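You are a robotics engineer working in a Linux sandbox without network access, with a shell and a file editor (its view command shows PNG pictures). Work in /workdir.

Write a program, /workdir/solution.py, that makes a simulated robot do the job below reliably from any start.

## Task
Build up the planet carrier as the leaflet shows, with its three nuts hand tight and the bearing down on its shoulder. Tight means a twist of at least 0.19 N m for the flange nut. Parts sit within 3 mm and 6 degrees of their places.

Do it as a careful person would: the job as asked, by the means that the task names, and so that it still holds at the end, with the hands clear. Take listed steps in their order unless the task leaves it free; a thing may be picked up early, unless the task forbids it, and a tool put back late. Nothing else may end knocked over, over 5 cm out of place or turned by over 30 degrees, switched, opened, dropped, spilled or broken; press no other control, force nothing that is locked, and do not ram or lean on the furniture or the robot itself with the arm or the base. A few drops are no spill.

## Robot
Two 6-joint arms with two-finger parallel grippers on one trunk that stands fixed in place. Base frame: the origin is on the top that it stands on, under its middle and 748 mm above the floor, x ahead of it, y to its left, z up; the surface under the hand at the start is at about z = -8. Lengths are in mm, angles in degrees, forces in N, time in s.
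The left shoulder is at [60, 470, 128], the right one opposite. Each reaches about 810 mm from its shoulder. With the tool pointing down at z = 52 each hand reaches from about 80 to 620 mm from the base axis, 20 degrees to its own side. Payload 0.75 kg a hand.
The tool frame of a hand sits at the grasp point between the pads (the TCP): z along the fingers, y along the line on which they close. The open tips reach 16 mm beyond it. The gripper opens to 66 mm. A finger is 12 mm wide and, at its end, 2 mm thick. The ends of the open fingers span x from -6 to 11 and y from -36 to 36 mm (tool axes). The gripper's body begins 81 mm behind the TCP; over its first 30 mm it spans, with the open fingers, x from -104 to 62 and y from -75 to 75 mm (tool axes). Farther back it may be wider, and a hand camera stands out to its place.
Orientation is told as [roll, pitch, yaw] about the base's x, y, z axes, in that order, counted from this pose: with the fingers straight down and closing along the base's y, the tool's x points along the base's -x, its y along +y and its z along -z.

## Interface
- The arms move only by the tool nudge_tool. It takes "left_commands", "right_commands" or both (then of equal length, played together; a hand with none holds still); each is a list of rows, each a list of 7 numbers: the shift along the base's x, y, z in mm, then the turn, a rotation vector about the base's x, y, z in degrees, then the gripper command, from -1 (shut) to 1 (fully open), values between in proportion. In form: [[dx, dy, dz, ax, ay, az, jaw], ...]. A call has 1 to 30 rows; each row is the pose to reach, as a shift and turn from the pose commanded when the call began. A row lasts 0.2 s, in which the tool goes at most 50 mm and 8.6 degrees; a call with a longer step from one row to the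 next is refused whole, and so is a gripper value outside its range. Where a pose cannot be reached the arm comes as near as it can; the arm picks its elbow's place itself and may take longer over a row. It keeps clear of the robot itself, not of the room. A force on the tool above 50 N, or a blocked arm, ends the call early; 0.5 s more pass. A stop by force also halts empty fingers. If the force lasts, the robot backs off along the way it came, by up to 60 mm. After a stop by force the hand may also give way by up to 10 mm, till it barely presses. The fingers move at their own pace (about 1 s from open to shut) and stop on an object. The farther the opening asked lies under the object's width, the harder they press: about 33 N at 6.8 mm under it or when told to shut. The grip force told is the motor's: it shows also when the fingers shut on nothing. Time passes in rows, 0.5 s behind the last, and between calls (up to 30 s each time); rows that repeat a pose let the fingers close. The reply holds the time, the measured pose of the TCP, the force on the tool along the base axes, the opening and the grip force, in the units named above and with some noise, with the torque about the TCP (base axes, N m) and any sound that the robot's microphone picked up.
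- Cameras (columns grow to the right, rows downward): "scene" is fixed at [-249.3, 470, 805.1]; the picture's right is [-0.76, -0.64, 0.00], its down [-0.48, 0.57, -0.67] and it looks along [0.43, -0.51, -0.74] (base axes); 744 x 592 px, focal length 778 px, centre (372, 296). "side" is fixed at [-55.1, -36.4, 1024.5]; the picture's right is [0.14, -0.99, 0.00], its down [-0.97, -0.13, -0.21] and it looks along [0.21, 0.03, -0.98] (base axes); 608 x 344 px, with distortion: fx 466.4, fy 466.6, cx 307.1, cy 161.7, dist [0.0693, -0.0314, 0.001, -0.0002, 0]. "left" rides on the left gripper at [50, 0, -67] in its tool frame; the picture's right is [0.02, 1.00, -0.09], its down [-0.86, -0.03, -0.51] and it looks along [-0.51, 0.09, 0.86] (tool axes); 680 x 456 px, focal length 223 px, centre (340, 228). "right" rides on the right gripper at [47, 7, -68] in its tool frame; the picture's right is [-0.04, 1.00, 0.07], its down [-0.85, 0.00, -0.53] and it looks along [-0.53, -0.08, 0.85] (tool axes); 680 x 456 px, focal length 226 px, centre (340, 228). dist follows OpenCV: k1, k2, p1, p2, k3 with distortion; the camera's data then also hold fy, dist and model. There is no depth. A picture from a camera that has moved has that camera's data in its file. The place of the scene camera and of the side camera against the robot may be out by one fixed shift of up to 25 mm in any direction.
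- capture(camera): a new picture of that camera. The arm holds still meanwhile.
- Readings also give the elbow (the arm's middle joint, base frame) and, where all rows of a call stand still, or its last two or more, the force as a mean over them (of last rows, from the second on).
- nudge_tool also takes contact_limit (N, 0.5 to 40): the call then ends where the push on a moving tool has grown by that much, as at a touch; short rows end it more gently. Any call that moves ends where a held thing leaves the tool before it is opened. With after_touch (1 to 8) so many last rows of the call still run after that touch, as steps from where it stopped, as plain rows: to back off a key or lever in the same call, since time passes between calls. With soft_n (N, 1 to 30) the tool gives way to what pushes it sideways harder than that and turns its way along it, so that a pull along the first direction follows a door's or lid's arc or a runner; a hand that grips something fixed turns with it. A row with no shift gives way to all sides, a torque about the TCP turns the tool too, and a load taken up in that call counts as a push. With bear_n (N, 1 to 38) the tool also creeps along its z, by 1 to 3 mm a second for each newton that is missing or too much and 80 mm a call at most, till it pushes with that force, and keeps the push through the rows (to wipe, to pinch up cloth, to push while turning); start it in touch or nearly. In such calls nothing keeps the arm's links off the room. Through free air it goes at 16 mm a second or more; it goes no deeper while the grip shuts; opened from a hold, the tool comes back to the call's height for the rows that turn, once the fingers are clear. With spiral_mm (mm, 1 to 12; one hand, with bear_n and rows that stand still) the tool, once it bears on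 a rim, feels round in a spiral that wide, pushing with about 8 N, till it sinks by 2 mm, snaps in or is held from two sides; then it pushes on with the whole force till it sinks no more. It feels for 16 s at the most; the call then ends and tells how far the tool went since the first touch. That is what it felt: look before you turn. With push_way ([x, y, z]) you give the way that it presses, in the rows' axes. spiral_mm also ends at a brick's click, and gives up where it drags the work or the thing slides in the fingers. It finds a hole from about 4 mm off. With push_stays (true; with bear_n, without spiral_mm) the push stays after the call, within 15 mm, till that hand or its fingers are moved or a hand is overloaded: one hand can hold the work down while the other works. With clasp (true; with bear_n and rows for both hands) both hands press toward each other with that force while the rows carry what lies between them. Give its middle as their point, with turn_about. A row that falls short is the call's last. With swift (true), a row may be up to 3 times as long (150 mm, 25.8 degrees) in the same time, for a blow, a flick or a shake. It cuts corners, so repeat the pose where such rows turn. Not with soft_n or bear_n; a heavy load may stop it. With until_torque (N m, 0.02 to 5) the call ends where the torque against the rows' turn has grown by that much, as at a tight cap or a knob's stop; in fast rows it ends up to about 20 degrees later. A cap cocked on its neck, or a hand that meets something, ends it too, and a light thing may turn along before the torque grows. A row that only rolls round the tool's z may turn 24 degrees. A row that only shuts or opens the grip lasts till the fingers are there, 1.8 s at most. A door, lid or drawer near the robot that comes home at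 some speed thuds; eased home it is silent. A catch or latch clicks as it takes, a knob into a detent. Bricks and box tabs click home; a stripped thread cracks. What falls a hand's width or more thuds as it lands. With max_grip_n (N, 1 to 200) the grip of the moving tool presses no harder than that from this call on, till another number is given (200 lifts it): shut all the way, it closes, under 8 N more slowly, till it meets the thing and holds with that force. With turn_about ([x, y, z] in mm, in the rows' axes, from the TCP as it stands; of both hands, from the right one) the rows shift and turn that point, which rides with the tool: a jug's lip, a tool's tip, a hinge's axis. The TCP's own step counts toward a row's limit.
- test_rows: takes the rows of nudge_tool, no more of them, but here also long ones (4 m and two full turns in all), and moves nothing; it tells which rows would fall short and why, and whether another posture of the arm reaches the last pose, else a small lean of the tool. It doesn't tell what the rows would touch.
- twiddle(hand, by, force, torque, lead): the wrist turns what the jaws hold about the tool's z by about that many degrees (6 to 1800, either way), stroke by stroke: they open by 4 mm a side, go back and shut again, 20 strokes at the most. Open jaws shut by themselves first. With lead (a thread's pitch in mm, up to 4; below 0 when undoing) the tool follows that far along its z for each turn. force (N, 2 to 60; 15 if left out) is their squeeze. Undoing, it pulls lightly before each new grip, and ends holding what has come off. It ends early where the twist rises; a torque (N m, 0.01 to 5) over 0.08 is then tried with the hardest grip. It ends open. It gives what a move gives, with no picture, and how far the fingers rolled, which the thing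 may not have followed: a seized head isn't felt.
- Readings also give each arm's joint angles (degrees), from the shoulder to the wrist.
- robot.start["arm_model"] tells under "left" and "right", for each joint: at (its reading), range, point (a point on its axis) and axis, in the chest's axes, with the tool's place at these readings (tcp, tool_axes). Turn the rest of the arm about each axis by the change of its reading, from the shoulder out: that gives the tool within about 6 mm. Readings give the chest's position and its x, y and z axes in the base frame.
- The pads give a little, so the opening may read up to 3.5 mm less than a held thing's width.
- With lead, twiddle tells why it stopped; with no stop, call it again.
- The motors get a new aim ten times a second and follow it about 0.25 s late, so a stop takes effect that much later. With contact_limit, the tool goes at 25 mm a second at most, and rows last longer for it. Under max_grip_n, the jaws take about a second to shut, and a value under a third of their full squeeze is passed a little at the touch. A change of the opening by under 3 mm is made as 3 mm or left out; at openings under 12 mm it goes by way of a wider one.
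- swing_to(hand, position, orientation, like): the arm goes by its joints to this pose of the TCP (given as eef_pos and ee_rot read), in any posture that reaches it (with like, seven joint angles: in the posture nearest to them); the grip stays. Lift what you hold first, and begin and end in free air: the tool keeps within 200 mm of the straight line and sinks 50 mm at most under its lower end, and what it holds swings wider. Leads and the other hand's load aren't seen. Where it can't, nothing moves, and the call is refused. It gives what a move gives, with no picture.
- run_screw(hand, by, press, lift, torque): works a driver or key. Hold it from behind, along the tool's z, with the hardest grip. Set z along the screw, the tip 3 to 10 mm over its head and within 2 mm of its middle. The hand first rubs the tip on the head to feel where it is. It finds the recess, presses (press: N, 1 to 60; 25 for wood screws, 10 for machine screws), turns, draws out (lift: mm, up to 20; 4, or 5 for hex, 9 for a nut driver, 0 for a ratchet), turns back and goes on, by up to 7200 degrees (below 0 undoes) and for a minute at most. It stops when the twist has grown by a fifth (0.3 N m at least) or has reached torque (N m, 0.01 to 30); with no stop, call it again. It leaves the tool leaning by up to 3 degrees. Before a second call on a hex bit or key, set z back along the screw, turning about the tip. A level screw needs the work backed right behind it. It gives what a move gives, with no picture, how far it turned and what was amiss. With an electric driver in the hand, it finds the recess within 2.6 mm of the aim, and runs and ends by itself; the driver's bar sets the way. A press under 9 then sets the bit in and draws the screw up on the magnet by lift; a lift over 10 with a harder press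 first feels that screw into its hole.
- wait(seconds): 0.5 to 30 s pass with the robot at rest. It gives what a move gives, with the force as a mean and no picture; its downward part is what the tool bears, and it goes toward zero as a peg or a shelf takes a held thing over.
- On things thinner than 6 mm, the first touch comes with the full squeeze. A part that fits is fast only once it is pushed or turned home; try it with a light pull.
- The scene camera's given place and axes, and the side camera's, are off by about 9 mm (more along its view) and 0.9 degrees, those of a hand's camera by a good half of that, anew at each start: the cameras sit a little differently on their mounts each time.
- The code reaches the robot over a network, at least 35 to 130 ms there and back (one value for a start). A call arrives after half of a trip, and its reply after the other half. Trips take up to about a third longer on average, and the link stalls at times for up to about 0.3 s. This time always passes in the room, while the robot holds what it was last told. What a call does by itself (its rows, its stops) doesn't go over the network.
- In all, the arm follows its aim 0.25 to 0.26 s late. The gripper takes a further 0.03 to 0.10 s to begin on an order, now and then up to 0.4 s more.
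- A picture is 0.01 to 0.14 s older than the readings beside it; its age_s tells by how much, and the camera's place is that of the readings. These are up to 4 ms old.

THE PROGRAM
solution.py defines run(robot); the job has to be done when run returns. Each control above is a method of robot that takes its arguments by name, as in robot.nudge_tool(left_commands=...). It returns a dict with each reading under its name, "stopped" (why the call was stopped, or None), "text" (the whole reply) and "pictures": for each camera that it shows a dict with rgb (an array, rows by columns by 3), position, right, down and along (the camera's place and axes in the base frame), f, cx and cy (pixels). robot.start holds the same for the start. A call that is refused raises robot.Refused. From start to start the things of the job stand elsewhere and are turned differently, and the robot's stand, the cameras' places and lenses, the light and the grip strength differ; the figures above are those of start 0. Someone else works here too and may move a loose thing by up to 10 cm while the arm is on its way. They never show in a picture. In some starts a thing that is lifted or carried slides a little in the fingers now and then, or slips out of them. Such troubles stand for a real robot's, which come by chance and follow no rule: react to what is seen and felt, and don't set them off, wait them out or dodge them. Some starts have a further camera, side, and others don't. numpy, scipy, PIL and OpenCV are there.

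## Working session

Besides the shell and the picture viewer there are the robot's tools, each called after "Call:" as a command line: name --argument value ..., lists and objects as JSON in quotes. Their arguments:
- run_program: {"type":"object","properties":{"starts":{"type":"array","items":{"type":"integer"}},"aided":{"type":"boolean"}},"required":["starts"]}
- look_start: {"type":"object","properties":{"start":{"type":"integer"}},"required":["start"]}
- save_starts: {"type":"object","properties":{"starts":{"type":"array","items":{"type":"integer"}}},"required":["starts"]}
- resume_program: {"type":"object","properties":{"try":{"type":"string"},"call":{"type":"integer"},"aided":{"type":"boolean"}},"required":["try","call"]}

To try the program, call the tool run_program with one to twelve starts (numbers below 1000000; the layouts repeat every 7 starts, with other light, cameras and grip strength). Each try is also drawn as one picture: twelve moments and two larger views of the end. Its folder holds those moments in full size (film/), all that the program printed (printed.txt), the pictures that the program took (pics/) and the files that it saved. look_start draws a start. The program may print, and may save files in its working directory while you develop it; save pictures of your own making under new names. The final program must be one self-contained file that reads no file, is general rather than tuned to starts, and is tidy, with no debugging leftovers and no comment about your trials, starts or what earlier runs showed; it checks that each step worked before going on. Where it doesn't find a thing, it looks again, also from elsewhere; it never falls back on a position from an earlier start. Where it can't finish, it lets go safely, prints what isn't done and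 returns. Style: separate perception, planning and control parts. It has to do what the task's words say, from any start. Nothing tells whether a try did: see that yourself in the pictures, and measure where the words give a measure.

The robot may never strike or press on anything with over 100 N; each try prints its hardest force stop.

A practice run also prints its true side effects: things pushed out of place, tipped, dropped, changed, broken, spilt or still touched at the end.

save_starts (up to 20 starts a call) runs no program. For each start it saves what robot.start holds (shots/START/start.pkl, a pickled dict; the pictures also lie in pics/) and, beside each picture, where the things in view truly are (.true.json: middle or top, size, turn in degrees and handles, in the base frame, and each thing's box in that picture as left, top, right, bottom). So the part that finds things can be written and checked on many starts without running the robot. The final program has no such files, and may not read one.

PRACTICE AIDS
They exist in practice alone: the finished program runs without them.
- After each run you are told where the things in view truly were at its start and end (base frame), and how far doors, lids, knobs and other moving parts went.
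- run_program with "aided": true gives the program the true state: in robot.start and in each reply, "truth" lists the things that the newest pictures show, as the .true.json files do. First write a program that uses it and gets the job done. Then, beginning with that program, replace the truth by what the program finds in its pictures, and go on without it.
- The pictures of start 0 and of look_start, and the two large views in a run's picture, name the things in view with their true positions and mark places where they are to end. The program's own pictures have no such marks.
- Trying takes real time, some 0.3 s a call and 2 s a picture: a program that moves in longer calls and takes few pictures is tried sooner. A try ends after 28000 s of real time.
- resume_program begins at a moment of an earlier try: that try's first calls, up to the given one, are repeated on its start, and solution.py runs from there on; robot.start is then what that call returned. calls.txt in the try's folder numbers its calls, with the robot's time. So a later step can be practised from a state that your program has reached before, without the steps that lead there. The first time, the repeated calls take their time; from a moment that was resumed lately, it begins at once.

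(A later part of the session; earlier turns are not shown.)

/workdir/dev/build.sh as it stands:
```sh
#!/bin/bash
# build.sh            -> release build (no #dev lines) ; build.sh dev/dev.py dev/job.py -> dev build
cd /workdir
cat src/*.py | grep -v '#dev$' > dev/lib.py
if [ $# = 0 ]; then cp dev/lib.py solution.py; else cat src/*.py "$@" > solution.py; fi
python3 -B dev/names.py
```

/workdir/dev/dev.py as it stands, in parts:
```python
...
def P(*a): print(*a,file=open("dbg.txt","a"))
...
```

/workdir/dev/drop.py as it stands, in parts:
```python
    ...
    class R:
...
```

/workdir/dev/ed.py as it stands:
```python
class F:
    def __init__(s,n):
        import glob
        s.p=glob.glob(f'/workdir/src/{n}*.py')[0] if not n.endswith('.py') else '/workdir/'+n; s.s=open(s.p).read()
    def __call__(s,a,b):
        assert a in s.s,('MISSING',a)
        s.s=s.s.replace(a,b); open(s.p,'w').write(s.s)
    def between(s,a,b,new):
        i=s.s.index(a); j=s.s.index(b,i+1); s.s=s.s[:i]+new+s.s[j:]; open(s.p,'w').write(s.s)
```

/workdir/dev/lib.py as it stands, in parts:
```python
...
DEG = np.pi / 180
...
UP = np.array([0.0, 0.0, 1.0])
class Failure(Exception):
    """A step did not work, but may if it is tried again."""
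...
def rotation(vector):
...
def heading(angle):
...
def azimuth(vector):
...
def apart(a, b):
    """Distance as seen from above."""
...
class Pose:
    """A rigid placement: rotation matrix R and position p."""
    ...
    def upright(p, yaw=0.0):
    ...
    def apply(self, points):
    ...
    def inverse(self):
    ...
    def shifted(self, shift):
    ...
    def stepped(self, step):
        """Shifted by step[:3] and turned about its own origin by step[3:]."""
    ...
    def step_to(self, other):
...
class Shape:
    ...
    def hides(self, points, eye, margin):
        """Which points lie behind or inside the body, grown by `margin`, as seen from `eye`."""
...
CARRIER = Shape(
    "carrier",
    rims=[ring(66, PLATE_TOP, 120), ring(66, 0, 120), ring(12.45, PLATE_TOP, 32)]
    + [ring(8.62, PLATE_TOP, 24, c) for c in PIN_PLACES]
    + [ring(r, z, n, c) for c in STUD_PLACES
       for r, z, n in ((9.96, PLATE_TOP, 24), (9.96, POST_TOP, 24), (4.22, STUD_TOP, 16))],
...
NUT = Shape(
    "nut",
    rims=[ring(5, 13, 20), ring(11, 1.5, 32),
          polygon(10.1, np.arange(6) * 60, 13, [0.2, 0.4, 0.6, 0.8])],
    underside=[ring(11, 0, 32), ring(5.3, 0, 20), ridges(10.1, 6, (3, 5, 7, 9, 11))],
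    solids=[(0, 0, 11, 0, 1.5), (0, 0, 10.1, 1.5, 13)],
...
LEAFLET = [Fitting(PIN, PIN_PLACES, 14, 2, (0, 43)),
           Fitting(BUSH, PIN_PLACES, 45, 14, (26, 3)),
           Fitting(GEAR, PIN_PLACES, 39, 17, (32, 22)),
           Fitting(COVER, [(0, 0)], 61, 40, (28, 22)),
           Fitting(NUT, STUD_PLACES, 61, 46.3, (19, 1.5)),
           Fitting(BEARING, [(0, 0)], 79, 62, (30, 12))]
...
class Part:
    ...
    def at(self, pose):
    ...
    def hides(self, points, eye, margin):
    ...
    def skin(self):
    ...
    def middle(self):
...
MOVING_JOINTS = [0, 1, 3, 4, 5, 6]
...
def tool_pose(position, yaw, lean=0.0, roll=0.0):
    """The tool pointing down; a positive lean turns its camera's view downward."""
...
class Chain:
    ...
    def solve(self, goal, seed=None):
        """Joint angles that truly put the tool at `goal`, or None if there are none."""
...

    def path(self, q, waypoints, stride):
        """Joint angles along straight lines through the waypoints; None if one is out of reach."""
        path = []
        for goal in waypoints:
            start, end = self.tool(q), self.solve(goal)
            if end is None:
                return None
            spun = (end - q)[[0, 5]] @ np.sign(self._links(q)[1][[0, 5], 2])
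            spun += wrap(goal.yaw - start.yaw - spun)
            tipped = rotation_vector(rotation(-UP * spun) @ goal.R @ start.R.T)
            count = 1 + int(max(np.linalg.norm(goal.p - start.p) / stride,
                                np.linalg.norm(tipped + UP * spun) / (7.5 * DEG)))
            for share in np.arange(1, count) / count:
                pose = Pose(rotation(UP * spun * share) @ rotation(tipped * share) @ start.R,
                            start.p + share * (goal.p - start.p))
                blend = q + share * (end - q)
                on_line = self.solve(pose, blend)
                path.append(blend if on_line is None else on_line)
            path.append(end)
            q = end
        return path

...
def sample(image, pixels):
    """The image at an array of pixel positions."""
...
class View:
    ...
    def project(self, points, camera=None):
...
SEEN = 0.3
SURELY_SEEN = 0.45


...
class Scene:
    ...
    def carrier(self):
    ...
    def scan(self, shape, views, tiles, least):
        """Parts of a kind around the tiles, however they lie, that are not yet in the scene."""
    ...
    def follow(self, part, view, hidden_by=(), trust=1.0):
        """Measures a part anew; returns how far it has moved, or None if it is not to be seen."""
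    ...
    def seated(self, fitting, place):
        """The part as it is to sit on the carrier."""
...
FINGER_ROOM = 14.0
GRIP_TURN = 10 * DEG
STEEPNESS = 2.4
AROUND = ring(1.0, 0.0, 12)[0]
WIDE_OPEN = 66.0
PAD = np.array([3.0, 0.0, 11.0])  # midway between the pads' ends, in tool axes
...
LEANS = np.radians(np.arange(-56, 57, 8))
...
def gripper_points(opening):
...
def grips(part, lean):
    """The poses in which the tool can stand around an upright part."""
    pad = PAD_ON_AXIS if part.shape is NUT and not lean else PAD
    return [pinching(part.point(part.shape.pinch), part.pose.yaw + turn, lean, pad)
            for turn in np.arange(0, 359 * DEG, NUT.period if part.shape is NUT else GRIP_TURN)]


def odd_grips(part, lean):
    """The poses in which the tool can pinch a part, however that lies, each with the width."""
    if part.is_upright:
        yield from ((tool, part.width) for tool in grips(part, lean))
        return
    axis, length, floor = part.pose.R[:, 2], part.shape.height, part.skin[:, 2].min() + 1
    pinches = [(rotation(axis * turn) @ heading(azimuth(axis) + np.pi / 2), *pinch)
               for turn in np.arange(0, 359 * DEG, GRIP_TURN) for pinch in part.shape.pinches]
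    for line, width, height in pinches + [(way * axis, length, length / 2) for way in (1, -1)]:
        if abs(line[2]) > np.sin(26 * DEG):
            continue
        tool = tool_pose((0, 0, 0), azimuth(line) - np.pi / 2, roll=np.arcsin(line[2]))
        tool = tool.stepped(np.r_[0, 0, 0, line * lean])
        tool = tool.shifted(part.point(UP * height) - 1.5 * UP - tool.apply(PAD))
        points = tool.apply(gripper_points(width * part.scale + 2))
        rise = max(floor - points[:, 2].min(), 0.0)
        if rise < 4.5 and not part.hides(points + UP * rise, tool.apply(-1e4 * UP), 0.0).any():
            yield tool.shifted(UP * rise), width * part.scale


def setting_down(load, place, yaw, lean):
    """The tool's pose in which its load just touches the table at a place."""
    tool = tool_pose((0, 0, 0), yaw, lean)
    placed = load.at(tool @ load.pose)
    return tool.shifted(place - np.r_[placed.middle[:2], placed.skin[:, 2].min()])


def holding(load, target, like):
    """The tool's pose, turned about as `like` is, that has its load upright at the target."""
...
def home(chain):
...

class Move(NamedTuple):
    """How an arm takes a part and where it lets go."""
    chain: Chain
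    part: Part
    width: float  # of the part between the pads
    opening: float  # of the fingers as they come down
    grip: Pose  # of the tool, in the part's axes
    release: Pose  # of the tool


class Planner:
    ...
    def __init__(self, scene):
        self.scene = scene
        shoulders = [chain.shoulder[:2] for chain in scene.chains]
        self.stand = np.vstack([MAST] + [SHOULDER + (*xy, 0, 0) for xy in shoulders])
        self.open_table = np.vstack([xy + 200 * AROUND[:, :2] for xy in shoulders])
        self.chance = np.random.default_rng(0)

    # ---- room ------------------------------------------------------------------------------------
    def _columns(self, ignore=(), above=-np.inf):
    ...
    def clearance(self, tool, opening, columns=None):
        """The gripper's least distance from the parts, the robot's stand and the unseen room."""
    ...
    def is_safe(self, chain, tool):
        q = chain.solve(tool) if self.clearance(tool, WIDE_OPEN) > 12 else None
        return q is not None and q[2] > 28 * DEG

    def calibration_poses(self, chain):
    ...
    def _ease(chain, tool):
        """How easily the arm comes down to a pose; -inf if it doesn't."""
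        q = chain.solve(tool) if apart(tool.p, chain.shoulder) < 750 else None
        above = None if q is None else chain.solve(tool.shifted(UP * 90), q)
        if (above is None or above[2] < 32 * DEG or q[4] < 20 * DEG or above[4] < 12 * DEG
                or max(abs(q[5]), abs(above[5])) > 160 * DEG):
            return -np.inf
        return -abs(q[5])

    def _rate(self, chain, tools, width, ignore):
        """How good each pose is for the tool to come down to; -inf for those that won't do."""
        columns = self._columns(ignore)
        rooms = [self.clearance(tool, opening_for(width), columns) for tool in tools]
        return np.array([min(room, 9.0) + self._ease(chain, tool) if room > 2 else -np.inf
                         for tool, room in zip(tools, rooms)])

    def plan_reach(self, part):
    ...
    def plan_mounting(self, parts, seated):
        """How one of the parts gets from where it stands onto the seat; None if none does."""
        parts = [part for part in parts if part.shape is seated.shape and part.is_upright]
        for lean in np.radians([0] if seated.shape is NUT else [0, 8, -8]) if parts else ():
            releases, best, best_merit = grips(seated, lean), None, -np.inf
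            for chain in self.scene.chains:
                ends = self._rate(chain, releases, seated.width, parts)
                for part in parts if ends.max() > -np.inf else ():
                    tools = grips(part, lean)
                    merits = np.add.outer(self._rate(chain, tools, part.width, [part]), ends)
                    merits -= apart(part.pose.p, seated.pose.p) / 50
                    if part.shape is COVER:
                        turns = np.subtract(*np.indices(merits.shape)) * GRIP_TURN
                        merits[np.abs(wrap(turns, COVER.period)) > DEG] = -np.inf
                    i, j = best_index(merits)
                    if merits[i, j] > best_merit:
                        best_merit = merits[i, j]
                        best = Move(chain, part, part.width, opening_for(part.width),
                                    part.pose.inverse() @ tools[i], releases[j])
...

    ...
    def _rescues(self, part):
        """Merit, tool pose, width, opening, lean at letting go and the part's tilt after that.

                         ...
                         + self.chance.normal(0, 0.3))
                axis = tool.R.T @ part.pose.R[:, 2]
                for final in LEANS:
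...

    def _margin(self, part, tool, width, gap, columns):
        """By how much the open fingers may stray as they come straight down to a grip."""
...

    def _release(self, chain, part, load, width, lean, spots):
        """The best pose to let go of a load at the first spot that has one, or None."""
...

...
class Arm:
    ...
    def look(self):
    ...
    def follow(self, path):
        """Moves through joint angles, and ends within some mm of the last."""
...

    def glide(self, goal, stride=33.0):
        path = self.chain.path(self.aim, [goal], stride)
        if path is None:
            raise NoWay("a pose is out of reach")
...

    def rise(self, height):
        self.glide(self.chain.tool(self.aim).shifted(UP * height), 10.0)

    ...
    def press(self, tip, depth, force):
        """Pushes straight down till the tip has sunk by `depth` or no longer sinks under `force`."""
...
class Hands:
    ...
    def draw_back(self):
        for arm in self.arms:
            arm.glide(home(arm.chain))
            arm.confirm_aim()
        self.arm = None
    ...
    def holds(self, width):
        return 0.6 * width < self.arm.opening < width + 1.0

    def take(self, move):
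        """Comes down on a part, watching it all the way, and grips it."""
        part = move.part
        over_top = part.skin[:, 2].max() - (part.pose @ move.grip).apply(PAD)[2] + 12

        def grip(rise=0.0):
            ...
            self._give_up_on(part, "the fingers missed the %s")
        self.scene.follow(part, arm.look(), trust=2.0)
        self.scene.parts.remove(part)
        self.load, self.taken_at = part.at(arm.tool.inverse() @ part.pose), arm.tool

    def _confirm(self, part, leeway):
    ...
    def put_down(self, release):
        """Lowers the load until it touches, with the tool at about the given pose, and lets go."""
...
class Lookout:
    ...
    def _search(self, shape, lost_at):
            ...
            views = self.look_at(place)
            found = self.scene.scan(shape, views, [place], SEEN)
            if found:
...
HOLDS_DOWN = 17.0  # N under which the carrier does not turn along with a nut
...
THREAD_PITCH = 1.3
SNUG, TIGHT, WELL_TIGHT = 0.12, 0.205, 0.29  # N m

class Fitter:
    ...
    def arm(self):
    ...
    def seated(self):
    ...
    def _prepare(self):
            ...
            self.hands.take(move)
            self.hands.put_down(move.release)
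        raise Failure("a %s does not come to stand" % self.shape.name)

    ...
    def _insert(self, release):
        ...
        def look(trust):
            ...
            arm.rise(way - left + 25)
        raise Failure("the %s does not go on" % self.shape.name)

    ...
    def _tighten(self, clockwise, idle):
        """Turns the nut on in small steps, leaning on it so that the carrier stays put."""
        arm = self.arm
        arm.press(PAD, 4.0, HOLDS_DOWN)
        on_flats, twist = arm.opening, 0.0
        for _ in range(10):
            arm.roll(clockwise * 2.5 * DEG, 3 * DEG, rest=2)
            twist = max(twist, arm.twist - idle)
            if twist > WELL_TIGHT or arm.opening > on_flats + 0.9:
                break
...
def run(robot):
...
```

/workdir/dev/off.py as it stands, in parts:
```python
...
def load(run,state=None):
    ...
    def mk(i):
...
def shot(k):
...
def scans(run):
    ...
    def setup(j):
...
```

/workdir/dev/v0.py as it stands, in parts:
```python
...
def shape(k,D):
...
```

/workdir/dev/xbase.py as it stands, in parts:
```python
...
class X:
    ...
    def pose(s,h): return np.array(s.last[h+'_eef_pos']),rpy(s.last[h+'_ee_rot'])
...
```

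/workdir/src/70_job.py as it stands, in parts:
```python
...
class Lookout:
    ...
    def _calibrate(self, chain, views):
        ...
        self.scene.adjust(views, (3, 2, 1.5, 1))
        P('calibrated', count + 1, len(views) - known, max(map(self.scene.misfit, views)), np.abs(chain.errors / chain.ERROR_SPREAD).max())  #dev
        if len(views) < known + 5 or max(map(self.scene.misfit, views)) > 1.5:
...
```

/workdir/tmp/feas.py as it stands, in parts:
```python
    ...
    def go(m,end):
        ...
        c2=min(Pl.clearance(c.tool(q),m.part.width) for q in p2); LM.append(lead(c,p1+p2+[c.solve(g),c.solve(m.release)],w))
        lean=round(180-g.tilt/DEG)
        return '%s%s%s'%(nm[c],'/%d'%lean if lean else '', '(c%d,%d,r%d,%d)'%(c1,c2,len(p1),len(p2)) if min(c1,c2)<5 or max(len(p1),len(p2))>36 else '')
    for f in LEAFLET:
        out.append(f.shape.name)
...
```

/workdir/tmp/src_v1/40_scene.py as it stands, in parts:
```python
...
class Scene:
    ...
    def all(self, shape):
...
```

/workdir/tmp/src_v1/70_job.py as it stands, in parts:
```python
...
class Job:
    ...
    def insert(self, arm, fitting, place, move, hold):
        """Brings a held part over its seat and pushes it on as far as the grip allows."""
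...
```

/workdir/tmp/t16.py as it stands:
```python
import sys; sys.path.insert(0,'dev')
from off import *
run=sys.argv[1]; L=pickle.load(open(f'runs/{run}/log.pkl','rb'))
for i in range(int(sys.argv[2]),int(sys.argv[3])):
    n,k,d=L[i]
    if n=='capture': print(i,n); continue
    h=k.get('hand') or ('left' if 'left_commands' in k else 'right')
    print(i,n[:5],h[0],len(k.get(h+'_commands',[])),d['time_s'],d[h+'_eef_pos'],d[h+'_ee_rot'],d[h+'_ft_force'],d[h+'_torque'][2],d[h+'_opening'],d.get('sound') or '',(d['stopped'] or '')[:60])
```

View /workdir/tmp/m.jpg

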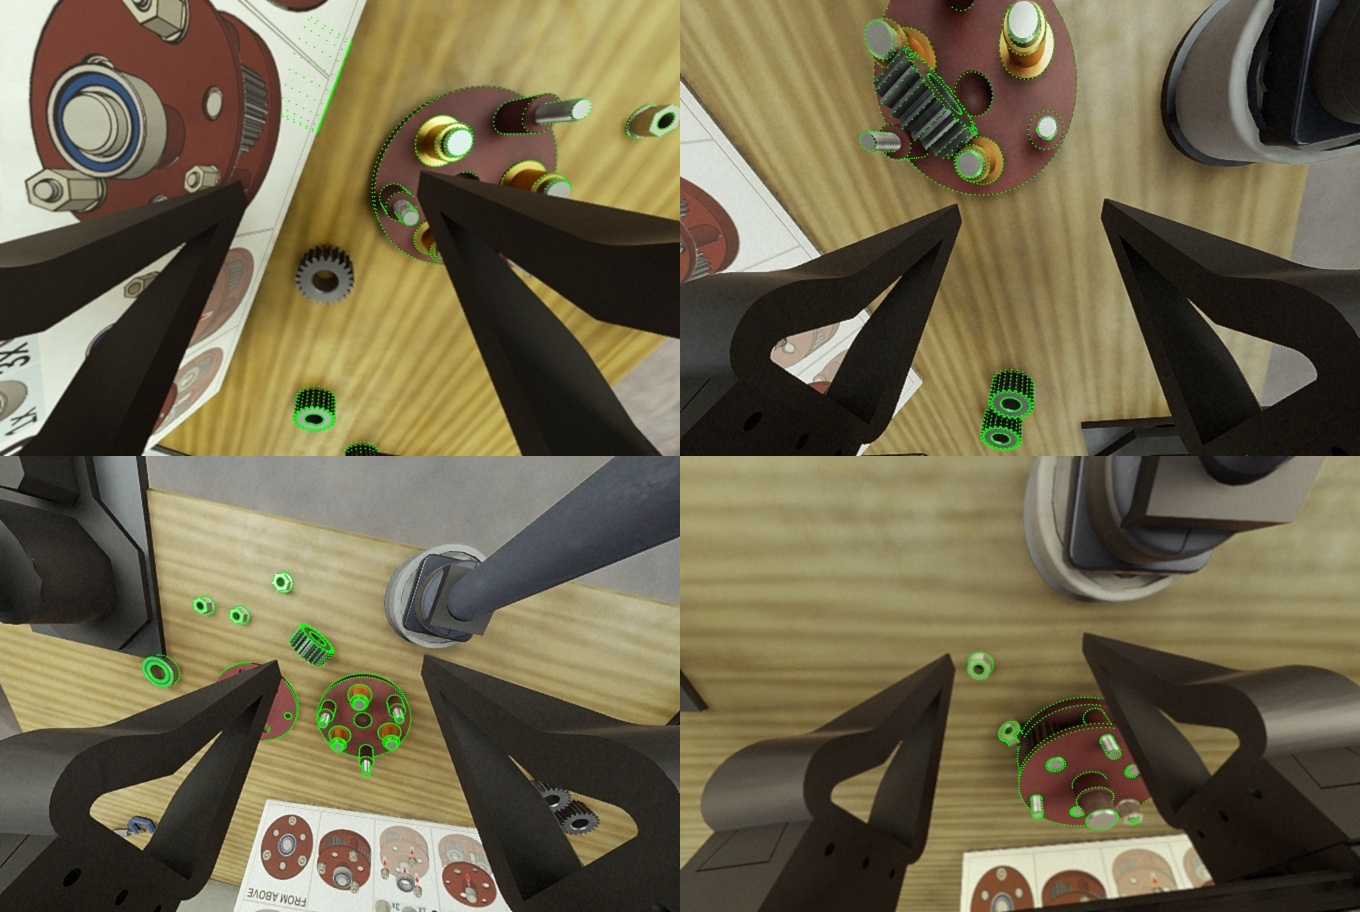

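```bash
cd /workdir && python3 -B - <<'E'
import sys; sys.path.insert(0,'dev')
from ed import F
f=F('30')
f('''        shown = (sample(self.free, self.project(points)) > 0) & ~part.hides(points, eye, -0.05)
        for other in others:
            if other is not part and apart(other.pose.p, part.pose.p) < 160:
                shown &= ~other.hides(points, eye, 1.0)
''','''        pixels = self.project(points)
        shown = (sample(self.free, pixels) > 0) & ~part.hides(points, eye, -0.05)
        for other in others:
            if other is not part and apart(other.pose.p, part.pose.p) < 160:
                shown &= ~other.hides(points, eye, 1.0)
        if not part.is_upright:  # rims that are seen edge-on fall together and count only once
            _, singles = np.unique(pixels[shown] // 3 @ (1, 1000), return_index=True)
            shown = np.flatnonzero(shown)[singles]
''')
E
dev/build.sh dev/dev.py dev/job.py dev/drop.py
cat > tmp/t24.py <<'E'
# scan benchmark: t24.py maxviews run[:a:b] ...
import sys; sys.path.insert(0,'dev')
from off import *
import lib
TR=[]
_l=lib.likeliest
def lk(trials,least): TR[:]=sorted(trials,key=lambda t:-t[1]); return _l(trials,least)
lib.likeliest=lk
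for arg in sys.argv[2:]:
    run,*ab=arg.split(':'); L,ch,S,mk,SC,setup=scans(run); out=[]; t=time.process_time()
    if hasattr(S,'map_table'): S.map_table([mk(i) for i in mk.all if i<=[j for j in mk.all if j<130 and L[j][1]['camera']=='right'][-1]])
    for j in list(range(len(SC)))[slice(*map(int,ab)) if ab else slice(None)]:
        if not 1<len(SC[j][1])<=int(sys.argv[1]): continue
        sh,V,tiles,least,T,res=setup(j); TR[:]=[]; S.scan(S.carrier.shape if sh is CARRIER else sh,V,tiles,least)
        known=[p.middle for p in S.parts[1:] if p.shape is sh]+[S.seated(LEAFLET[fi],pl).middle for fi,pl in SC[j][5] if LEAFLET[fi].shape is sh]
        T=[e for e in T if all(apart(k,e['centre'])>12 for k in known)]; inside=[e for e in T if np.abs(tiles-e['centre'])[:,:2].max(1).min()<32]
        tr=[(p,s) for p,s in TR if T and apart(p.middle,T[0]['centre'])<10 and min(abs(p.pose.tilt/DEG-T[0]['tilt']),abs(180-p.pose.tilt/DEG-T[0]['tilt']) if max(sh.rests.values())==90 else 99)<15]
        fa=[(p,s) for p,s in TR if not T or apart(p.middle,T[0]['centre'])>=p.radius+10]; ne=[x for x in TR if x not in tr and x not in fa]
        o='%d%s%d'%(j,sh.name[:2],len(V))
        if inside: o+=' t%d=%d'%(T[0]['tilt'],100*tr[0][1] if tr else 0)+('(WRONG%d)'%(100*ne[0][1]) if ne and (not tr or ne[0][1]>tr[0][1]) else '')
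        if fa: o+=' f%d'%(100*fa[0][1])+(str(np.int32(fa[0][0].middle[:2]).tolist()) if fa[0][1]>.27 else '')
        out.append(o)
    print(run[4:],' | '.join(out),'%.0fs'%(time.process_time()-t),flush=True)
E
(python3 -B tmp/t24.py 12 020_start18 020_start14 & python3 -B tmp/t24.py 12 020_start22:0:22 020_start20 020_start26; wait)
```

```text
start22 0pi3 t0=56 f13 | 1pi3 t0=57 f9 | 2pi3 t0=45 f16 | 3pi3 t0=60 | 4pi3 t0=56 f12 | 5pi3 t0=57 f10 | 6pi3 t90=52 f19 | 7pi3 t90=52 | 8pi3 t0=61 f14 | 9pi3 t0=59 f12 | 10bu3 t0=69 f14 | 11bu3 t0=72 | 12bu3 t104=60 f14 | 13bu3 t104=66 | 14bu3 t0=74 f13 | 15bu3 t0=74 | 16bu3 f9 | 17bu3 t0=64 | 18bu3 t104=57 f11 | 19bu3 t104=61 | 20bu3 t0=67 f14 | 21bu3 t0=67 101s
start18 0pi3 f11 | 1pi3 t90=49 | 2pi3 t0=70 f20 | 3pi3 t0=71 | 4ca3 t0=79 f17 | 5ca3 t0=78 | 6pi3 t0=71 f20 | 7pi3 t0=70 f10 | 8pi3 t90=45 f17 | 9pi3 t90=54 | 10pi3 t180=69 f18 | 11pi3 t180=69 f11 | 12bu3 t0=66 f11 | 13bu3 t0=65 | 14bu3 t0=64 f16 | 15bu3 t0=66 | 16bu3 t0=66 f14 | 17bu3 t0=63 | 18ge3 f18 | 20ge2 f26 | 21ge2 f27[340, -91] | 22ge2 f25 | 23ge2 f26 | 24ge3 f16 | 25ge2 f18 | 26ge4 t0=45 f17 | 29ge3 f13 | 30ge3 f29[471, -73] | 32ge2 f22 | 33ge3 f34[473, -191] | 34ge2 f13 | 36ge5 f27[534, -190] | 38ge3 f7 | 39ge3 f10 | 40ge12 t0=40 f19 | 41ge3 t0=76 f0 | 42ge3 t0=69 f13 | 43ge3 t0=76 f0 | 44ge3 f12 | 45ge6 t0=82 f18 | 46ge3 t0=78 | 47nu3 t0=70 f27[233, -15] | 48nu3 t0=75 | 49nu3 t0=39 f73[197, -17] | 50nu3 t0=0 f73[197, -17] | 51nu3 t0=69 f11 | 52nu3 t0=74 361s
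start20 0pi3 t90=54 f28[175, -29] | 1pi3 t90=49 | 2pi3 t90=47 f17 | 3pi3 t90=44 | 4pi3 t180=65 f23 | 5pi3 t180=63 f14 | 6pi3 t90=40 f20 | 7pi3 t90=51 | 8pi3 t90=47 f19 | 9pi3 t90=50 | 10pi3 t90=45 f17 | 11pi3 t90=46 | 12pi3 t0=65 f16 | 13pi3 t0=66 f12 | 14ge3 t0=75 f7 | 15ge3 t0=80 | 16co3 f10 | 17co6 t0=76 f20 | 18co3 t0=77 | 19nu3 f23 | 20nu3 f15 | 21nu3 f14 | 22nu6 t0=76 f30[1, 59] | 23nu3 t0=74 | 24nu3 t0=71 f12 | 25nu3 t0=72 | 26nu3 t0=73 f15 | 27nu3 t0=73 | 28nu3 t180=74 f23 | 29nu3 t180=74 | 30nu3 t103=45 f15 | 31nu3 t103=42 | 32nu3 t0=70 f13 | 33nu3 t0=70 336s
start14 0pi3 t90=57 f15 | 1pi3 t90=61 | 2pi3 t180=57 f16 | 3pi3 t180=54 f12 | 4pi3 f16 | 5pi6 t90=52 f24 | 6pi3 t90=54 | 7pi3 t0=64 f21 | 8pi3 t0=64 f14 | 9bu3 t104=66 f16 | 10bu3 t104=67 | 11bu3 t0=71 f6 | 12bu3 t0=68 | 13bu3 t0=72 f14 | 14bu3 t0=69 | 15ge3 t90=48 f5 | 16ge3 t90=48 | 17ge3 t90=59 f16 | 18ge3 t90=60 110s
start26 0pi3 f18 | 1pi3 f9 | 2pi6 t90=30 f22 | 3pi3 t90=50 | 4pi3 t180=63 f13 | 5pi3 t180=62 f9 | 6bu3 f9 | 7bu6 t0=72 f19 | 8bu3 t0=76 | 9ge3 t0=79 f9 | 10ge3 t0=81 | 11ge3 t0=74 f8 | 12ge3 t0=81 | 13nu3 t0=72 f17 | 14nu3 t0=72 | 15nu3 t103=48 f19 | 16nu3 t103=54 | 17nu3 t0=71 | 18nu3 t0=71 91s/workdir/dev/lib.py:642: RuntimeWarning: divide by zero encountered in divide
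  x, y = np.float32(self.centre)[:, None, None] + seen[:2] * (np.float32(self.focal) / seen[2])
```

```bash
cd /workdir && python3 -B tmp/t28.py 020_start17 carrier 2.5 | cut -c1-130; grep -n "stroke\|range\|on_seat nut\|FAIL" runs/020_start17/dbg.txt | sed -n '/stroke 17[89]/,/stroke 18[3-9]/p' | cut -c1-80 | head -14; python3 -B tmp/t16.py 020_start17 1798 1803; for r in 14 18 20 22 26; do echo $r; python3 -B tmp/t28.py 020_start$r carrier 2.5 | cut -c1-40 | tr '\n' '|'; echo; done
```

```text
0 start [201, -19, 24, -67] 0.0 L [417, 380, 232, 0, 1, 0] R [287, 10, 205, -1, 0, 0]
285 nudge [201, -16, 24, -67] 369.7 L [188, 296, 191, 2, 3, -59] R [172, 8, 31, 0, 0, 74]
539 nudge [202, -19, 24, -68] 663.1 L [177, 3, 54, 2, 1, -104] R [187, -293, 195, 0, 1, 55]
616 nudge [203, -22, 24, -67] 781.1 L [212, 5, 29, -5, -22, -77] R [190, -289, 196, 0, 0, 55]
1329 nudge [203, -19, 24, -66] 1760.4 L [189, 301, 194, 2, 3, -59] R [204, -16, 84, -1, 0, 75]
1445 nudge [203, -22, 24, -67] 1897.2 L [213, 29, 62, -2, -1, 123] R [186, -288, 192, 0, 1, 55]
1475 nudge [203, -25, 24, -68] 1946.4 L [213, 24, 60, -1, -2, 62] R [186, -288, 192, 0, 1, 55]
1506 nudge [202, -28, 24, -71] 2013.1 L [219, 22, 56, 1, -2, -6] R [186, -288, 192, 0, 1, 55]
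1516 nudge [202, -28, 24, -74] 2024.0 L [220, 20, 55, 1, -2, -17] R [186, -288, 192, 0, 1, 55]
1518 nudge [200, -27, 24, -77] 2026.4 L [222, 21, 55, 2, -2, -22] R [186, -288, 192, 0, 1, 55]
1520 nudge [198, -26, 24, -81] 2028.8 L [222, 20, 55, 2, -2, -27] R [186, -288, 192, 0, 1, 55]
1654 nudge [197, -23, 24, -83] 2196.3 L [191, 296, 197, 2, 2, -59] R [149, -28, 60, 0, 0, -83]
1682 nudge [194, -26, 24, -83] 2254.6 L [191, 296, 197, 2, 2, -59] R [146, -31, 57, 0, 0, 65]
1689 nudge [193, -28, 24, -87] 2272.1 L [191, 296, 197, 2, 2, -59] R [145, -32, 55, 0, 0, 120]
1775 nudge [196, -27, 24, -88] 2381.0 L [191, 296, 197, 2, 2, -59] R [222, -69, 61, 1, 0, -95]
1795 nudge [198, -24, 24, -86] 2424.2 L [191, 296, 197, 2, 2, -59] R [225, -64, 58, 0, -1, 54]
1803 nudge [210, -17, 24, -102] 2448.0 L [191, 296, 197, 2, 2, -59] R [225, -63, 56, 2, 0, -77]
1834 nudge [215, -15, 24, -110] 2482.5 L [191, 296, 197, 2, 2, -59] R [224, -62, 57, 0, 0, 99]
1852 nudge [217, -14, 24, -113] 2502.1 L [191, 296, 197, 2, 2, -59] R [223, -61, 55, 0, 0, 84]
1854 nudge [218, -14, 24, -116] 2504.4 L [191, 296, 197, 2, 2, -59] R [222, -62, 54, 0, 0, 79]
1856 nudge [221, -14, 24, -120] 2506.8 L [191, 296, 197, 2, 2, -59] R [221, -62, 54, 0, 0, 74]
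715:stroke 1781 165 0.2 0.04 14.8
717:on_seat nut 2.15 0.77 0.1
719:stroke 1789 166 -0.8 0.03 14.8
721:on_seat nut 1.29 0.78 0.1
723:stroke 1796 165 -0.4 0.05 14.8
725:on_seat nut 0.5 0.79 0.1
728:stroke 1803 147 0.1 -0.12 14.8
730:FAILURE 1806 the carrier has moved
732:on_seat nut -0.4 0.79 0.1
734:on_seat nut 0.19 0.74 0.0
736:range -165.10379334398468 164.89620665601532
738:stroke 1834 -31 0.7 -0.17 14.8
1798 nudge r 14 2433.7 [224.2, -66.2, 58.2] [0.1, 1.5, -157.4] [-1.6, -2.9, -0.5] -0.03 32.8  
1799 capture
1800 nudge r 2 2435.0 [224.8, -65.6, 57.9] [0.1, 1.7, -156.1] [-1.7, -3.8, 0.9] -0.07 32.8  
1801 nudge r 3 2436.7 [224.9, -65.4, 57.0] [0.1, 1.7, -156.1] [-2.3, -3.2, 0.5] -0.01 14.8  
1802 nudge r 19 2443.4 [226.7, -62.9, 56.8] [-1.0, -2.2, 54.4] [0.6, -0.3, -0.6] 0.07 14.8  
14
0 start [183, -40, 25, -130] 0.0 L [316,|
18
0 start [223, -6, 20, -132] 0.0 L [293, |202 nudge [232, -16, 20, -129] 285.8 L [|449 nudge [235, -14, 20, -127] 601.4 L [|505 nudge [235, -11, 20, -128] 663.1 L [|1555 nudge [235, -14, 20, -128] 2204.3 L|1573 nudge [233, -17, 20, -130] 2238.4 L|1588 nudge [231, -21, 20, -134] 2273.4 L|1596 nudge [230, -16, 20, -139] 2292.1 L|1646 nudge [240, -14, 20, -139] 2356.9 L|1765 nudge [235, -15, 20, -145] 2555.8 L|1889 nudge [234, -15, 20, -148] 2715.6 L|1917 nudge [230, -20, 20, -150] 2772.4 L|1918 nudge [230, -17, 20, -151] 2776.8 L|
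20
0 start [175, -30, 24, -74] 0.0 L [302, |1491 nudge [174, -33, 24, -72] 1979.3 L |
22
0 start [230, -57, 25, -105] 0.0 L [286,|958 nudge [231, -65, 25, -110] 1297.1 L |
26
0 start [213, 14, 25, -95] 0.0 L [397, 3|
```

```bash
cd /workdir && grep "tighten" runs/020_start17/dbg.txt | cut -c10-80 | tail -19; echo; grep "tighten" runs/020_start20/dbg.txt | cut -c10-80 | tail -6; python3 -B - <<'E'
import pickle,glob,numpy as np
for f in sorted(glob.glob('runs/0[12][890]_*/log.pkl')):
    L=pickle.load(open(f,'rb')); T=[];S=[]
    for i,(n,k,d) in enumerate(L):
        if k and 'until_torque' in k:
            h='left' if 'left_commands' in k else 'right'
            (S if d['stopped'] else T).append(d[h+'_torque'][2])
    if T: print(f[5:-8],len(T),np.percentile(T,[5,50,95,100]).round(2),S)
E
```

```text
54.9 [218.4  16.5  58.1] 15.2 0.31 0.06 15.2
52.0 [219.4  16.4  58.2] 14.7 0.33 0.06 15.2
49.8 [219.6  16.7  58.2] 12.4 0.33 0.06 15.2
47.5 [219.9  16.6  58.1] 14.5 0.31 0.06 15.2
44.8 [220.1  16.6  58. ] 15.5 0.36 0.06 15.2
-39.0 [145.3 -29.   58.1] 17.2 0.2 0.02 15.2
-36.3 [145.4 -29.   57.9] 17.3 0.27 0.02 15.2
-33.7 [145.6 -28.9  57.8] 17.6 0.27 0.02 15.2
-31.2 [145.7 -28.4  57.7] 17.8 0.35 0.02 15.2
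-27.9 [225.  -62.8  57.2] 18.6 0.2 0.06 14.8
-25.5 [225.1 -62.9  57. ] 17.9 0.25 0.06 15.2
-23.2 [225.1 -62.9  56.8] 18.5 0.26 0.06 15.2
-20.2 [225.  -63.1  56.6] 16.6 0.29 0.06 15.2
-17.9 [224.7 -63.1  56.6] 18.0 0.33 0.06 15.2
-15.5 [224.5 -63.   56.4] 18.3 0.32 0.06 15.2
-13.0 [224.2 -63.1  56.1] 16.5 0.35 0.06 15.2
-10.1 [223.5 -63.3  56. ] 17.1 0.32 0.06 15.2
-8.3 [223.2 -63.3  56. ] 18.0 0.35 0.06 15.2
-5.3 [222.9 -63.5  56.1] 17.5 0.32 0.06 15.2

-3.3 [191.9  23.4  60.3] 17.6 0.35 0.04 15.8
72.2 [133.1 -47.9  58.7] 15.5 0.31 0.05 16.0
74.7 [133.1 -48.1  58.7] 14.8 0.42 0.05 16.0
-60.5 [215.4 -67.3  59.9] 17.1 0.29 0.03 15.8
-57.8 [215.4 -67.2  59.9] 16.2 0.32 0.03 15.8
018_start2 33 [0.04 0.08 0.11 0.11] [-0.34, -0.27, -0.36]
018_start6 25 [0.03 0.07 0.09 0.09] [-0.27, -0.33, -0.2]
019_start13 26 [0.04 0.07 0.1  0.12] [-0.44, -0.29, -0.23]
020_start17 30 [0.03 0.05 0.09 0.09] [-0.22, -0.19, -0.12, -0.17]
020_start18 29 [0.03 0.06 0.11 0.12] [-0.19, -0.24, -0.22]
020_start20 25 [0.03 0.07 0.11 0.11] [-0.3, -0.33, -0.22]
020_start26 20 [0.04 0.06 0.09 0.1 ] [-0.39, -0.44]
```

```bash
cd /workdir && python3 -B - <<'E'
import sys; sys.path.insert(0,'dev')
from ed import F
f=F('30')
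f('''        x, y = np.float32(self.centre)[:, None, None] + seen[:2] * (np.float32(self.focal) / seen[2])
''','''        zoom = np.float32(self.focal) / np.maximum(seen[2], 1)
        x, y = np.float32(self.centre)[:, None, None] + seen[:2] * zoom
''')
f=F('40')
f('''SURELY_SEEN = 0.45
''','''FOUND = 0.36
SURELY_SEEN = 0.45
''')
f=F('50')
f.between('def odd_grips','def setting_down','''def odd_grips(part, lean):
    """The poses in which the tool can pinch a part, however that lies.

    Each comes with the width between the pads, and with whether the part keeps its turn in them.
    """
    axis, length, pinches = part.pose.R[:, 2], part.shape.height, []
    if part.is_upright:
        yield from ((tool, part.width, True) for tool in grips(part, lean))
    else:
        across = [rotation(axis * turn) @ heading(azimuth(axis) + np.pi / 2) for turn in GRIP_TURNS]
        pinches = [(line, width * part.scale, part.point(UP * height), True)
                   for line in across for width, height in part.shape.pinches]
        pinches += [(way * axis, length * part.scale, part.middle, True) for way in (1, -1)]
    for line in map(heading, GRIP_TURNS):
        spread = (part.skin - part.middle) @ line
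        pinches.append((line, np.ptp(spread), part.middle + line * (spread.max() + spread.min()) / 2, False))
    for line, width, point, is_firm in pinches:
        if abs(line[2]) < np.sin(26 * DEG):
            tool = tool_pose((0, 0, 0), azimuth(line) - np.pi / 2, roll=np.arcsin(line[2]))
            tool = tool.stepped(np.r_[0, 0, 0, line * lean])
            tool = tool.shifted(point - 1.5 * UP - tool.apply(PAD))
            points = tool.apply(gripper_points(width + 2))
            rise = max(part.skin[:, 2].min() + 1 - points[:, 2].min(), 0.0)
            if rise < 4.5 and not part.hides(points + UP * rise, tool.apply(-1e4 * UP), 0.0).any():
                yield tool.shifted(UP * rise), width, is_firm


''')
f('''GRIP_TURN = 10 * DEG
''','''GRIP_TURNS = np.radians(np.arange(0, 360, 10))
''')
f('''            for turn in np.arange(0, 359 * DEG, NUT.period if part.shape is NUT else GRIP_TURN)]''','''            for turn in (GRIP_TURNS[::6] if part.shape is NUT else GRIP_TURNS)]''')
f('''turns = np.subtract(*np.indices(merits.shape)) * GRIP_TURN
''','''turns = np.subtract.outer(GRIP_TURNS, GRIP_TURNS)
''')
f('''class Move(NamedTuple):''','''def way_home(chain, tool):
    """Waypoints from a pose anywhere, as high as the arm gets, so as to pass over the leaflet."""
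    def highest(pose):
        raised = (pose.shifted(UP * rise) for rise in np.arange(345 - pose.p[2], 0, -10))
        return next((high for high in raised if chain.reaches_easily(high)), pose)

    return [highest(tool), highest(home(chain)), home(chain)]


class Move(NamedTuple):''')
f('''        q = chain.solve(tool) if self.clearance(tool, WIDE_OPEN) > 12 else None
        return q is not None and q[2] > 28 * DEG
''','''        return self.clearance(tool, WIDE_OPEN) > 12 and chain.reaches_easily(tool)
''')
f('''        self.chance = np.random.default_rng(0)
''','''        self.failed = []

    @contextlib.contextmanager
    def trying(self, tool):
        """If what is done within this fails, poses like the given one count less from then on."""
        try:
            yield
        except Failure:
            self.failed.append(tool)
            raise

    def _mistrust(self, tool):
        return sum(12.0 for other in self.failed if apart(tool.p, other.p) < 15
                   and np.linalg.norm(tool.step_to(other)[3:]) < 25 * DEG)
''')
f('''        return -abs(q[5])
''','''        return -abs(q[5]) * (10 if apart(tool.p, chain.shoulder) < 220 else 1)
''')
f('''        return np.array([min(room, 9.0) + self._ease(chain, tool) if room > 2 else -np.inf
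                         for tool, room in zip(tools, rooms)])
''','''        return np.array([min(room, 9.0) + self._ease(chain, tool) - self._mistrust(tool)
                         if room > 2 else -np.inf for tool, room in zip(tools, rooms)])
''')
f.between('''        """Merit, tool pose, width, opening, lean at letting go''','''                axis = tool.R.T @ part.pose.R[:, 2]''','''        """Merit, tool pose, width, opening, lean at letting go and the part's tilt after that."""
        columns = self._columns([part], above=part.skin[:, 2].min() + 3)
        for lean in LEANS[2:-2]:
            for tool, width, is_firm in odd_grips(part, lean):
                openings = np.minimum(width + np.array([FINGER_ROOM, 9.0, 5.0]), WIDE_OPEN)
                margin, opening = max((self._margin(part, tool, width, opening, columns), opening)
                                      for opening in openings)
                if margin < 0.5:
                    continue
                merit = (2 * margin - 6 * abs(tool.R[2, 1]) - 5 * lean ** 2 - width / 10
                         + 30 * is_firm - self._mistrust(tool))
''')
f.between('''    def _margin(self''','''    def _release''','''    def _margin(self, part, tool, width, opening, columns):
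        """By how much the open fingers may stray as they come straight down to a grip."""
        if part.hides(tool.apply(gripper_points(opening)), tool.p + 1e4 * UP, 1.0).any():
            return 0.0
        return min(self.clearance(tool, opening, columns), 1 + (opening - width) / 4)

''')
f=F('20')
f('''    def path(self, q, waypoints, stride):''','''    def reaches_easily(self, goal):
        q = self.solve(goal)
        return q is not None and q[2] > 28 * DEG

    def path(self, q, waypoints, stride):''')
f=F('60')
f('''    def glide(self, goal, stride=33.0):
        path = self.chain.path(self.aim, [goal], stride)
''','''    def glide(self, *waypoints, stride=33.0):
        path = self.chain.path(self.aim, waypoints, stride)
''')
f('shifted(UP * height), 10.0)','shifted(UP * height), stride=10.0)')
f('''            arm.glide(home(arm.chain))
''','''            arm.glide(*way_home(arm.chain, arm.chain.tool(arm.aim)))
''')
f('''        return 0.6 * width < self.arm.opening < width + 1.0

    def take(self, move):
        """Comes down on a part, watching it all the way, and grips it."""
        part = move.part
''','''        return 0.3 * width < self.arm.opening < width + 1.0

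    def take(self, move):
        part = move.part
        with self.planner.trying(part.pose @ move.grip):
            self._grip(part, move)
        self.scene.follow(part, self.arm.look(), trust=2.0)
        self.scene.parts.remove(part)
        self.load, self.taken_at = part.at(self.arm.tool.inverse() @ part.pose), self.arm.tool

    def _grip(self, part, move):
        """Comes down on a part, watching it all the way, and shuts the fingers on it."""
''')
f('''        self.scene.follow(part, arm.look(), trust=2.0)
        self.scene.parts.remove(part)
        self.load, self.taken_at = part.at(arm.tool.inverse() @ part.pose), arm.tool
''','')
f=F('70')
f('found = self.scene.scan(shape, views, [place], SEEN)','found = self.scene.scan(shape, views, [place], FOUND)')
f("P('calibrated', count + 1, len(views) - known,","P('calibrated', len(views) - known,")
f('''            self.hands.put_down(move.release)
''','''            with self.planner.trying(move.release):
                self.hands.put_down(move.release)
''')
f('''        raise Failure("the %s does not go on" % self.shape.name)''','''        self.planner.failed.append(release)
        raise Failure("the %s does not go on" % self.shape.name)''')
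f('SNUG, TIGHT, WELL_TIGHT = 0.12,','SNUG, TIGHT, WELL_TIGHT = 0.1,')
f('''        arm.press(PAD, 4.0, HOLDS_DOWN)
        on_flats, twist = arm.opening, 0.0
        for _ in range(10):
''','''        on_flats, twist = arm.opening, 0.0
        for step in range(10):
            if step % 3 == 0:
                arm.press(PAD, 4.0, HOLDS_DOWN + 2 * step)
''')
f('''        """Turns the nut on in small steps, leaning on it so that the carrier stays put."""''','''        """Turns the nut on in small steps, leaning on it ever harder so that the carrier stays put."""''')
E
dev/build.sh dev/dev.py dev/job.py dev/drop.py
python3 -B - <<'E'
import re
s=open('/workdir/tmp/feas.py').read()
s=s.replace("        lean=round(180-g.tilt/DEG)\n","        lean=round(180-g.tilt/DEG)\n        if apart(g.p,c.shoulder)<230 and abs(c.solve(g)[5])>.2: out.append('{r%d q%d}'%(apart(g.p,c.shoulder),c.solve(g)[5]/DEG))\n")
open('/workdir/tmp/feas.py','w').write(s)
E
cat > tmp/t31.py <<'E'
import sys,os; sys.path.insert(0,'dev')
from off import *
o=[]
for k in sorted(int(d) for d in os.listdir('shots')):
    st,ch,S,T=shot(k); lf=[e for e in T.values() if e['name']=='leaflet'][0]; W,D,H=lf['size']; LP=Pose.upright((*lf['centre'][:2],S.table),(lf['yaw']+90)*DEG); a=np.arctan2(H,D)
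    for h,c in ch.items():
        q=np.radians(st[h+'_joint angles'])[MOVING_JOINTS]; path=c.path(q,way_home(c,c.tool(q)),8.); ds=[]
        for q in [q]+path:
            p=LP.inverse().apply(c.tool(q).apply(gripper_points(66)))
            ds.append(np.maximum.reduce([-(p[:,0]+D/2)*np.sin(a)+p[:,2]*np.cos(a),np.abs(p[:,1])-W/2,p[:,0]-D/2,p[:,2]-H]).min())
        if min(ds)<15: o.append('%d%s:%d>%d'%(k,h[0],ds[0],min(ds)))
print(*o)
E
(python3 -B tmp/feas.py 0 1 2 3 & (python3 -B tmp/feas.py 4 5 6; python3 -B tmp/t31.py); wait) | cut -c1-600
```

```text
0 cal10 sv10 h132 L125 cal12 sv10 h132 L163 pin l l l bush l l l gear l l l cover r nut r[325] {r228 q-25} r[214] {r178 q22} r[325] bearing r L54 11s
4 cal11 sv10 h131 L80 cal11 sv10 h131 L82 pin l l l bush l l shift:l/16(c6,6,r30,42)o14 t0 l gear l l l cover r nut r[325] r[324] r[325] bearing r L24 16s
5 cal12 sv10 h133 L132 cal10 sv10 h133 L134 pin l l l bush l l l gear l l l cover r nut shift:r/24o14 t0 l[330] r[325] r[325] bearing r L31 12s
1 cal10 sv10 h136 L144 cal14 sv10 h136 L143 pin l/8 shift:l/24o13 t0 r shift:l/16o13 t0 r bush r l l/8 gear r l l/8 cover r nut r[330] r[324] shift:r/16o14 t0 r[325] bearing {r157 q-73} r L81 26s
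6 cal10 sv10 h134 L114 cal12 sv10 h134 L115 pin l l l bush l l l gear l l l cover r nut r[330] r[195] r[324] bearing r L25 10s
16l:-16>-16
2 cal11 sv10 h133 L36 cal12 sv10 h163 L112 pin l l l bush l l l gear l l {r209 q-61} l cover r nut r[179] r[325] shift:r/32(c4,4,r38,41)o14 t0 r[330] bearing r L12 14s
3 cal9 sv10 h136 L80 cal12 sv10 h136 L98 pin l l l bush l l l gear l l l cover r nut r[330] r[329] {r161 q24} r[324] bearing {r172 q-46} r L21 10s
```

```bash
cd /workdir && python3 -B - <<'E'
import sys; sys.path.insert(0,'dev')
from ed import F
f=F('50')
f('''        return (points[:, 2] - self.scene.table) / STEEPNESS - beyond
''','''        for chain in self.scene.chains:
            beyond = np.minimum(beyond, apart(points, chain.shoulder) - 255)
        return (points[:, 2] - self.scene.table) / STEEPNESS - beyond
''')
f('''        The table is free where parts have been; beyond, things may rise like a steep board.
''','''        The table is free around the arms and where parts have been; beyond, things may rise like a
        steep board.
''')
E
dev/build.sh dev/dev.py dev/job.py dev/drop.py; cat tmp/feas2.py | head -40
(python3 -B tmp/feas.py 0 1 2 3 & (python3 -B tmp/feas.py 4 5 6); wait) | cut -c1-600
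```

```text
import sys; sys.path.insert(0,'dev')
from off import *
rng=np.random.default_rng(int(sys.argv[1]))
for k in map(int,sys.argv[2:]):
  for shape,tilt in [(PIN,90),(BUSH,104),(BUSH,180),(GEAR,90),(NUT,101),(NUT,180),(BEARING,90)]:
    out=[]
    for tr in range(3):
        st,ch,S,T=shot(k); Pl=Planner(S); Pl._inside(np.zeros((1,3))); nm={c:h[0] for h,c in ch.items()}
        for f in LEAFLET:
            if f.shape is shape: break
            for pl in f.places: S.parts.remove(S.loose(f.shape)[0]); S.note_mounted(f,pl)
        p0=S.loose(f.shape)[tr%len(f.places)]; S.parts.remove(p0)
        def lay(xy,tilt,az,spin=0):
            p=Part(shape,Pose(rotation(UP*az)@rotation((0,tilt*DEG,0))@rotation(UP*np.pi/6),(0,0,0)),S.scale)
            p.pose=p.pose.shifted(np.r_[xy[:2],S.table]-np.r_[p.middle[:2],p.skin[:,2].min()]); return p
        while True:
            xy=p0.pose.p+(S.carrier.pose.p-p0.pose.p)*rng.uniform(0,.8)+np.r_[rng.normal(0,30,2),0]
            p=lay(xy,tilt,rng.uniform(-3,3))
            cols=np.vstack([Pl._columns(),MAST[:2]])
            if (apart(p.skin[:,None,:2],cols[:,:2])-cols[:,2]).min()>0 and xy[0]>-30: break
        S.parts.append(p); t0=time.time(); seated=S.seated(f,f.places[0]); s=''
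        for step in range(5):
            if Pl.plan_mounting([p],seated): break
            m=Pl.plan_rescue(p,seated)
            if m is None:
                s+='STUCK%s az%d %s'%(xy[:2].round(),azimuth(p.pose.R[:,2])/DEG,[(q.shape.name,round(apart(q.pose.p,p.middle))) for q in S.parts if q is not p and apart(q.pose.p,p.middle)<q.radius+40]); break
            g=p.pose@m.grip; c=m.chain; 
            try: n0=len(Pl.route(c,c.solve(home(c)),g.shifted(UP*45),m.opening,None,33.))
            except Failure: n0=-1
            S.parts.remove(p); ld=p.at(m.grip.inverse())
            try: path=Pl.route(c,c.solve(g),m.release.shifted(UP*36),p.width,ld,20.); n=len(path); cl=min(Pl.clearance(c.tool(q),m.width) for q in path)
            except Failure: n=-1; cl=0
            if cl<0 and len(sys.argv)==3:
                for q in path[::3]:
                    t=c.tool(q); pts=t.apply(gripper_points(m.width)); print('   ',t.p.round(),np.round(told_angles(t)),(q/DEG).round(),round(Pl.clearance(t,m.width)),round(Pl._inside(pts).min()))
            fp=m.release@ld.pose; ft=fp.tilt/DEG; rest=shape.settling(ft)[0]
            s+='%s w%d+%d %d>%d t%d%s; '%(nm[c],m.width,m.opening-m.width,180-g.tilt/DEG,180-m.release.tilt/DEG,ft,' r%d,%d c%d'%(n0,n,cl) if min(n0,n)<0 or cl<2 or n>45 else '')
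            p=lay(p.at(fp).middle,rest,azimuth(fp.R[:,2])); S.parts.append(p)
        out.append(s+'%.0fs'%(time.time()-t0))
    print(k,shape.name,tilt,' | '.join(out),flush=True)
0 cal10 sv10 h132 L125 cal12 sv10 h132 L163 pin l l l bush l l l gear l l l cover r nut r[325] {r228 q-25} r[214] {r178 q22} r[325] bearing r L54 11s
4 cal11 sv10 h131 L80 cal11 sv10 h131 L82 pin l l l bush l l shift:l/16(c6,6,r30,42)o14 t0 l gear l l l cover r nut r[325] r[324] r[325] bearing r L24 16s
5 cal12 sv10 h133 L132 cal10 sv10 h133 L134 pin l l l bush l l l gear l l l cover r nut shift:r/24o14 t0 l[330] r[325] r[325] bearing r L31 12s
1 cal10 sv10 h136 L144 cal14 sv10 h136 L143 pin l/8 shift:l/24o13 t0 r shift:l/16o13 t0 r bush r l l/8 gear r l l/8 cover r nut r[330] r[324] shift:r/16o14 t0 r[325] bearing r L81 26s
6 cal10 sv10 h134 L114 cal12 sv10 h134 L115 pin l l l bush l l l gear l l l cover r nut r[330] r[195] r[324] bearing r L25 10s
2 cal11 sv10 h133 L38 cal12 sv10 h133 L112 pin l l l bush l l l gear l l {r209 q-61} l cover r nut r[179] r[325] shift:r/32(c4,4,r38,41)o14 t0 r[330] bearing r L12 15s
3 cal9 sv10 h136 L80 cal12 sv10 h136 L98 pin l l l bush l l l gear l l l cover r nut r[330] r[329] {r161 q24} r[324] bearing {r173 q12} r L21 10s
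```

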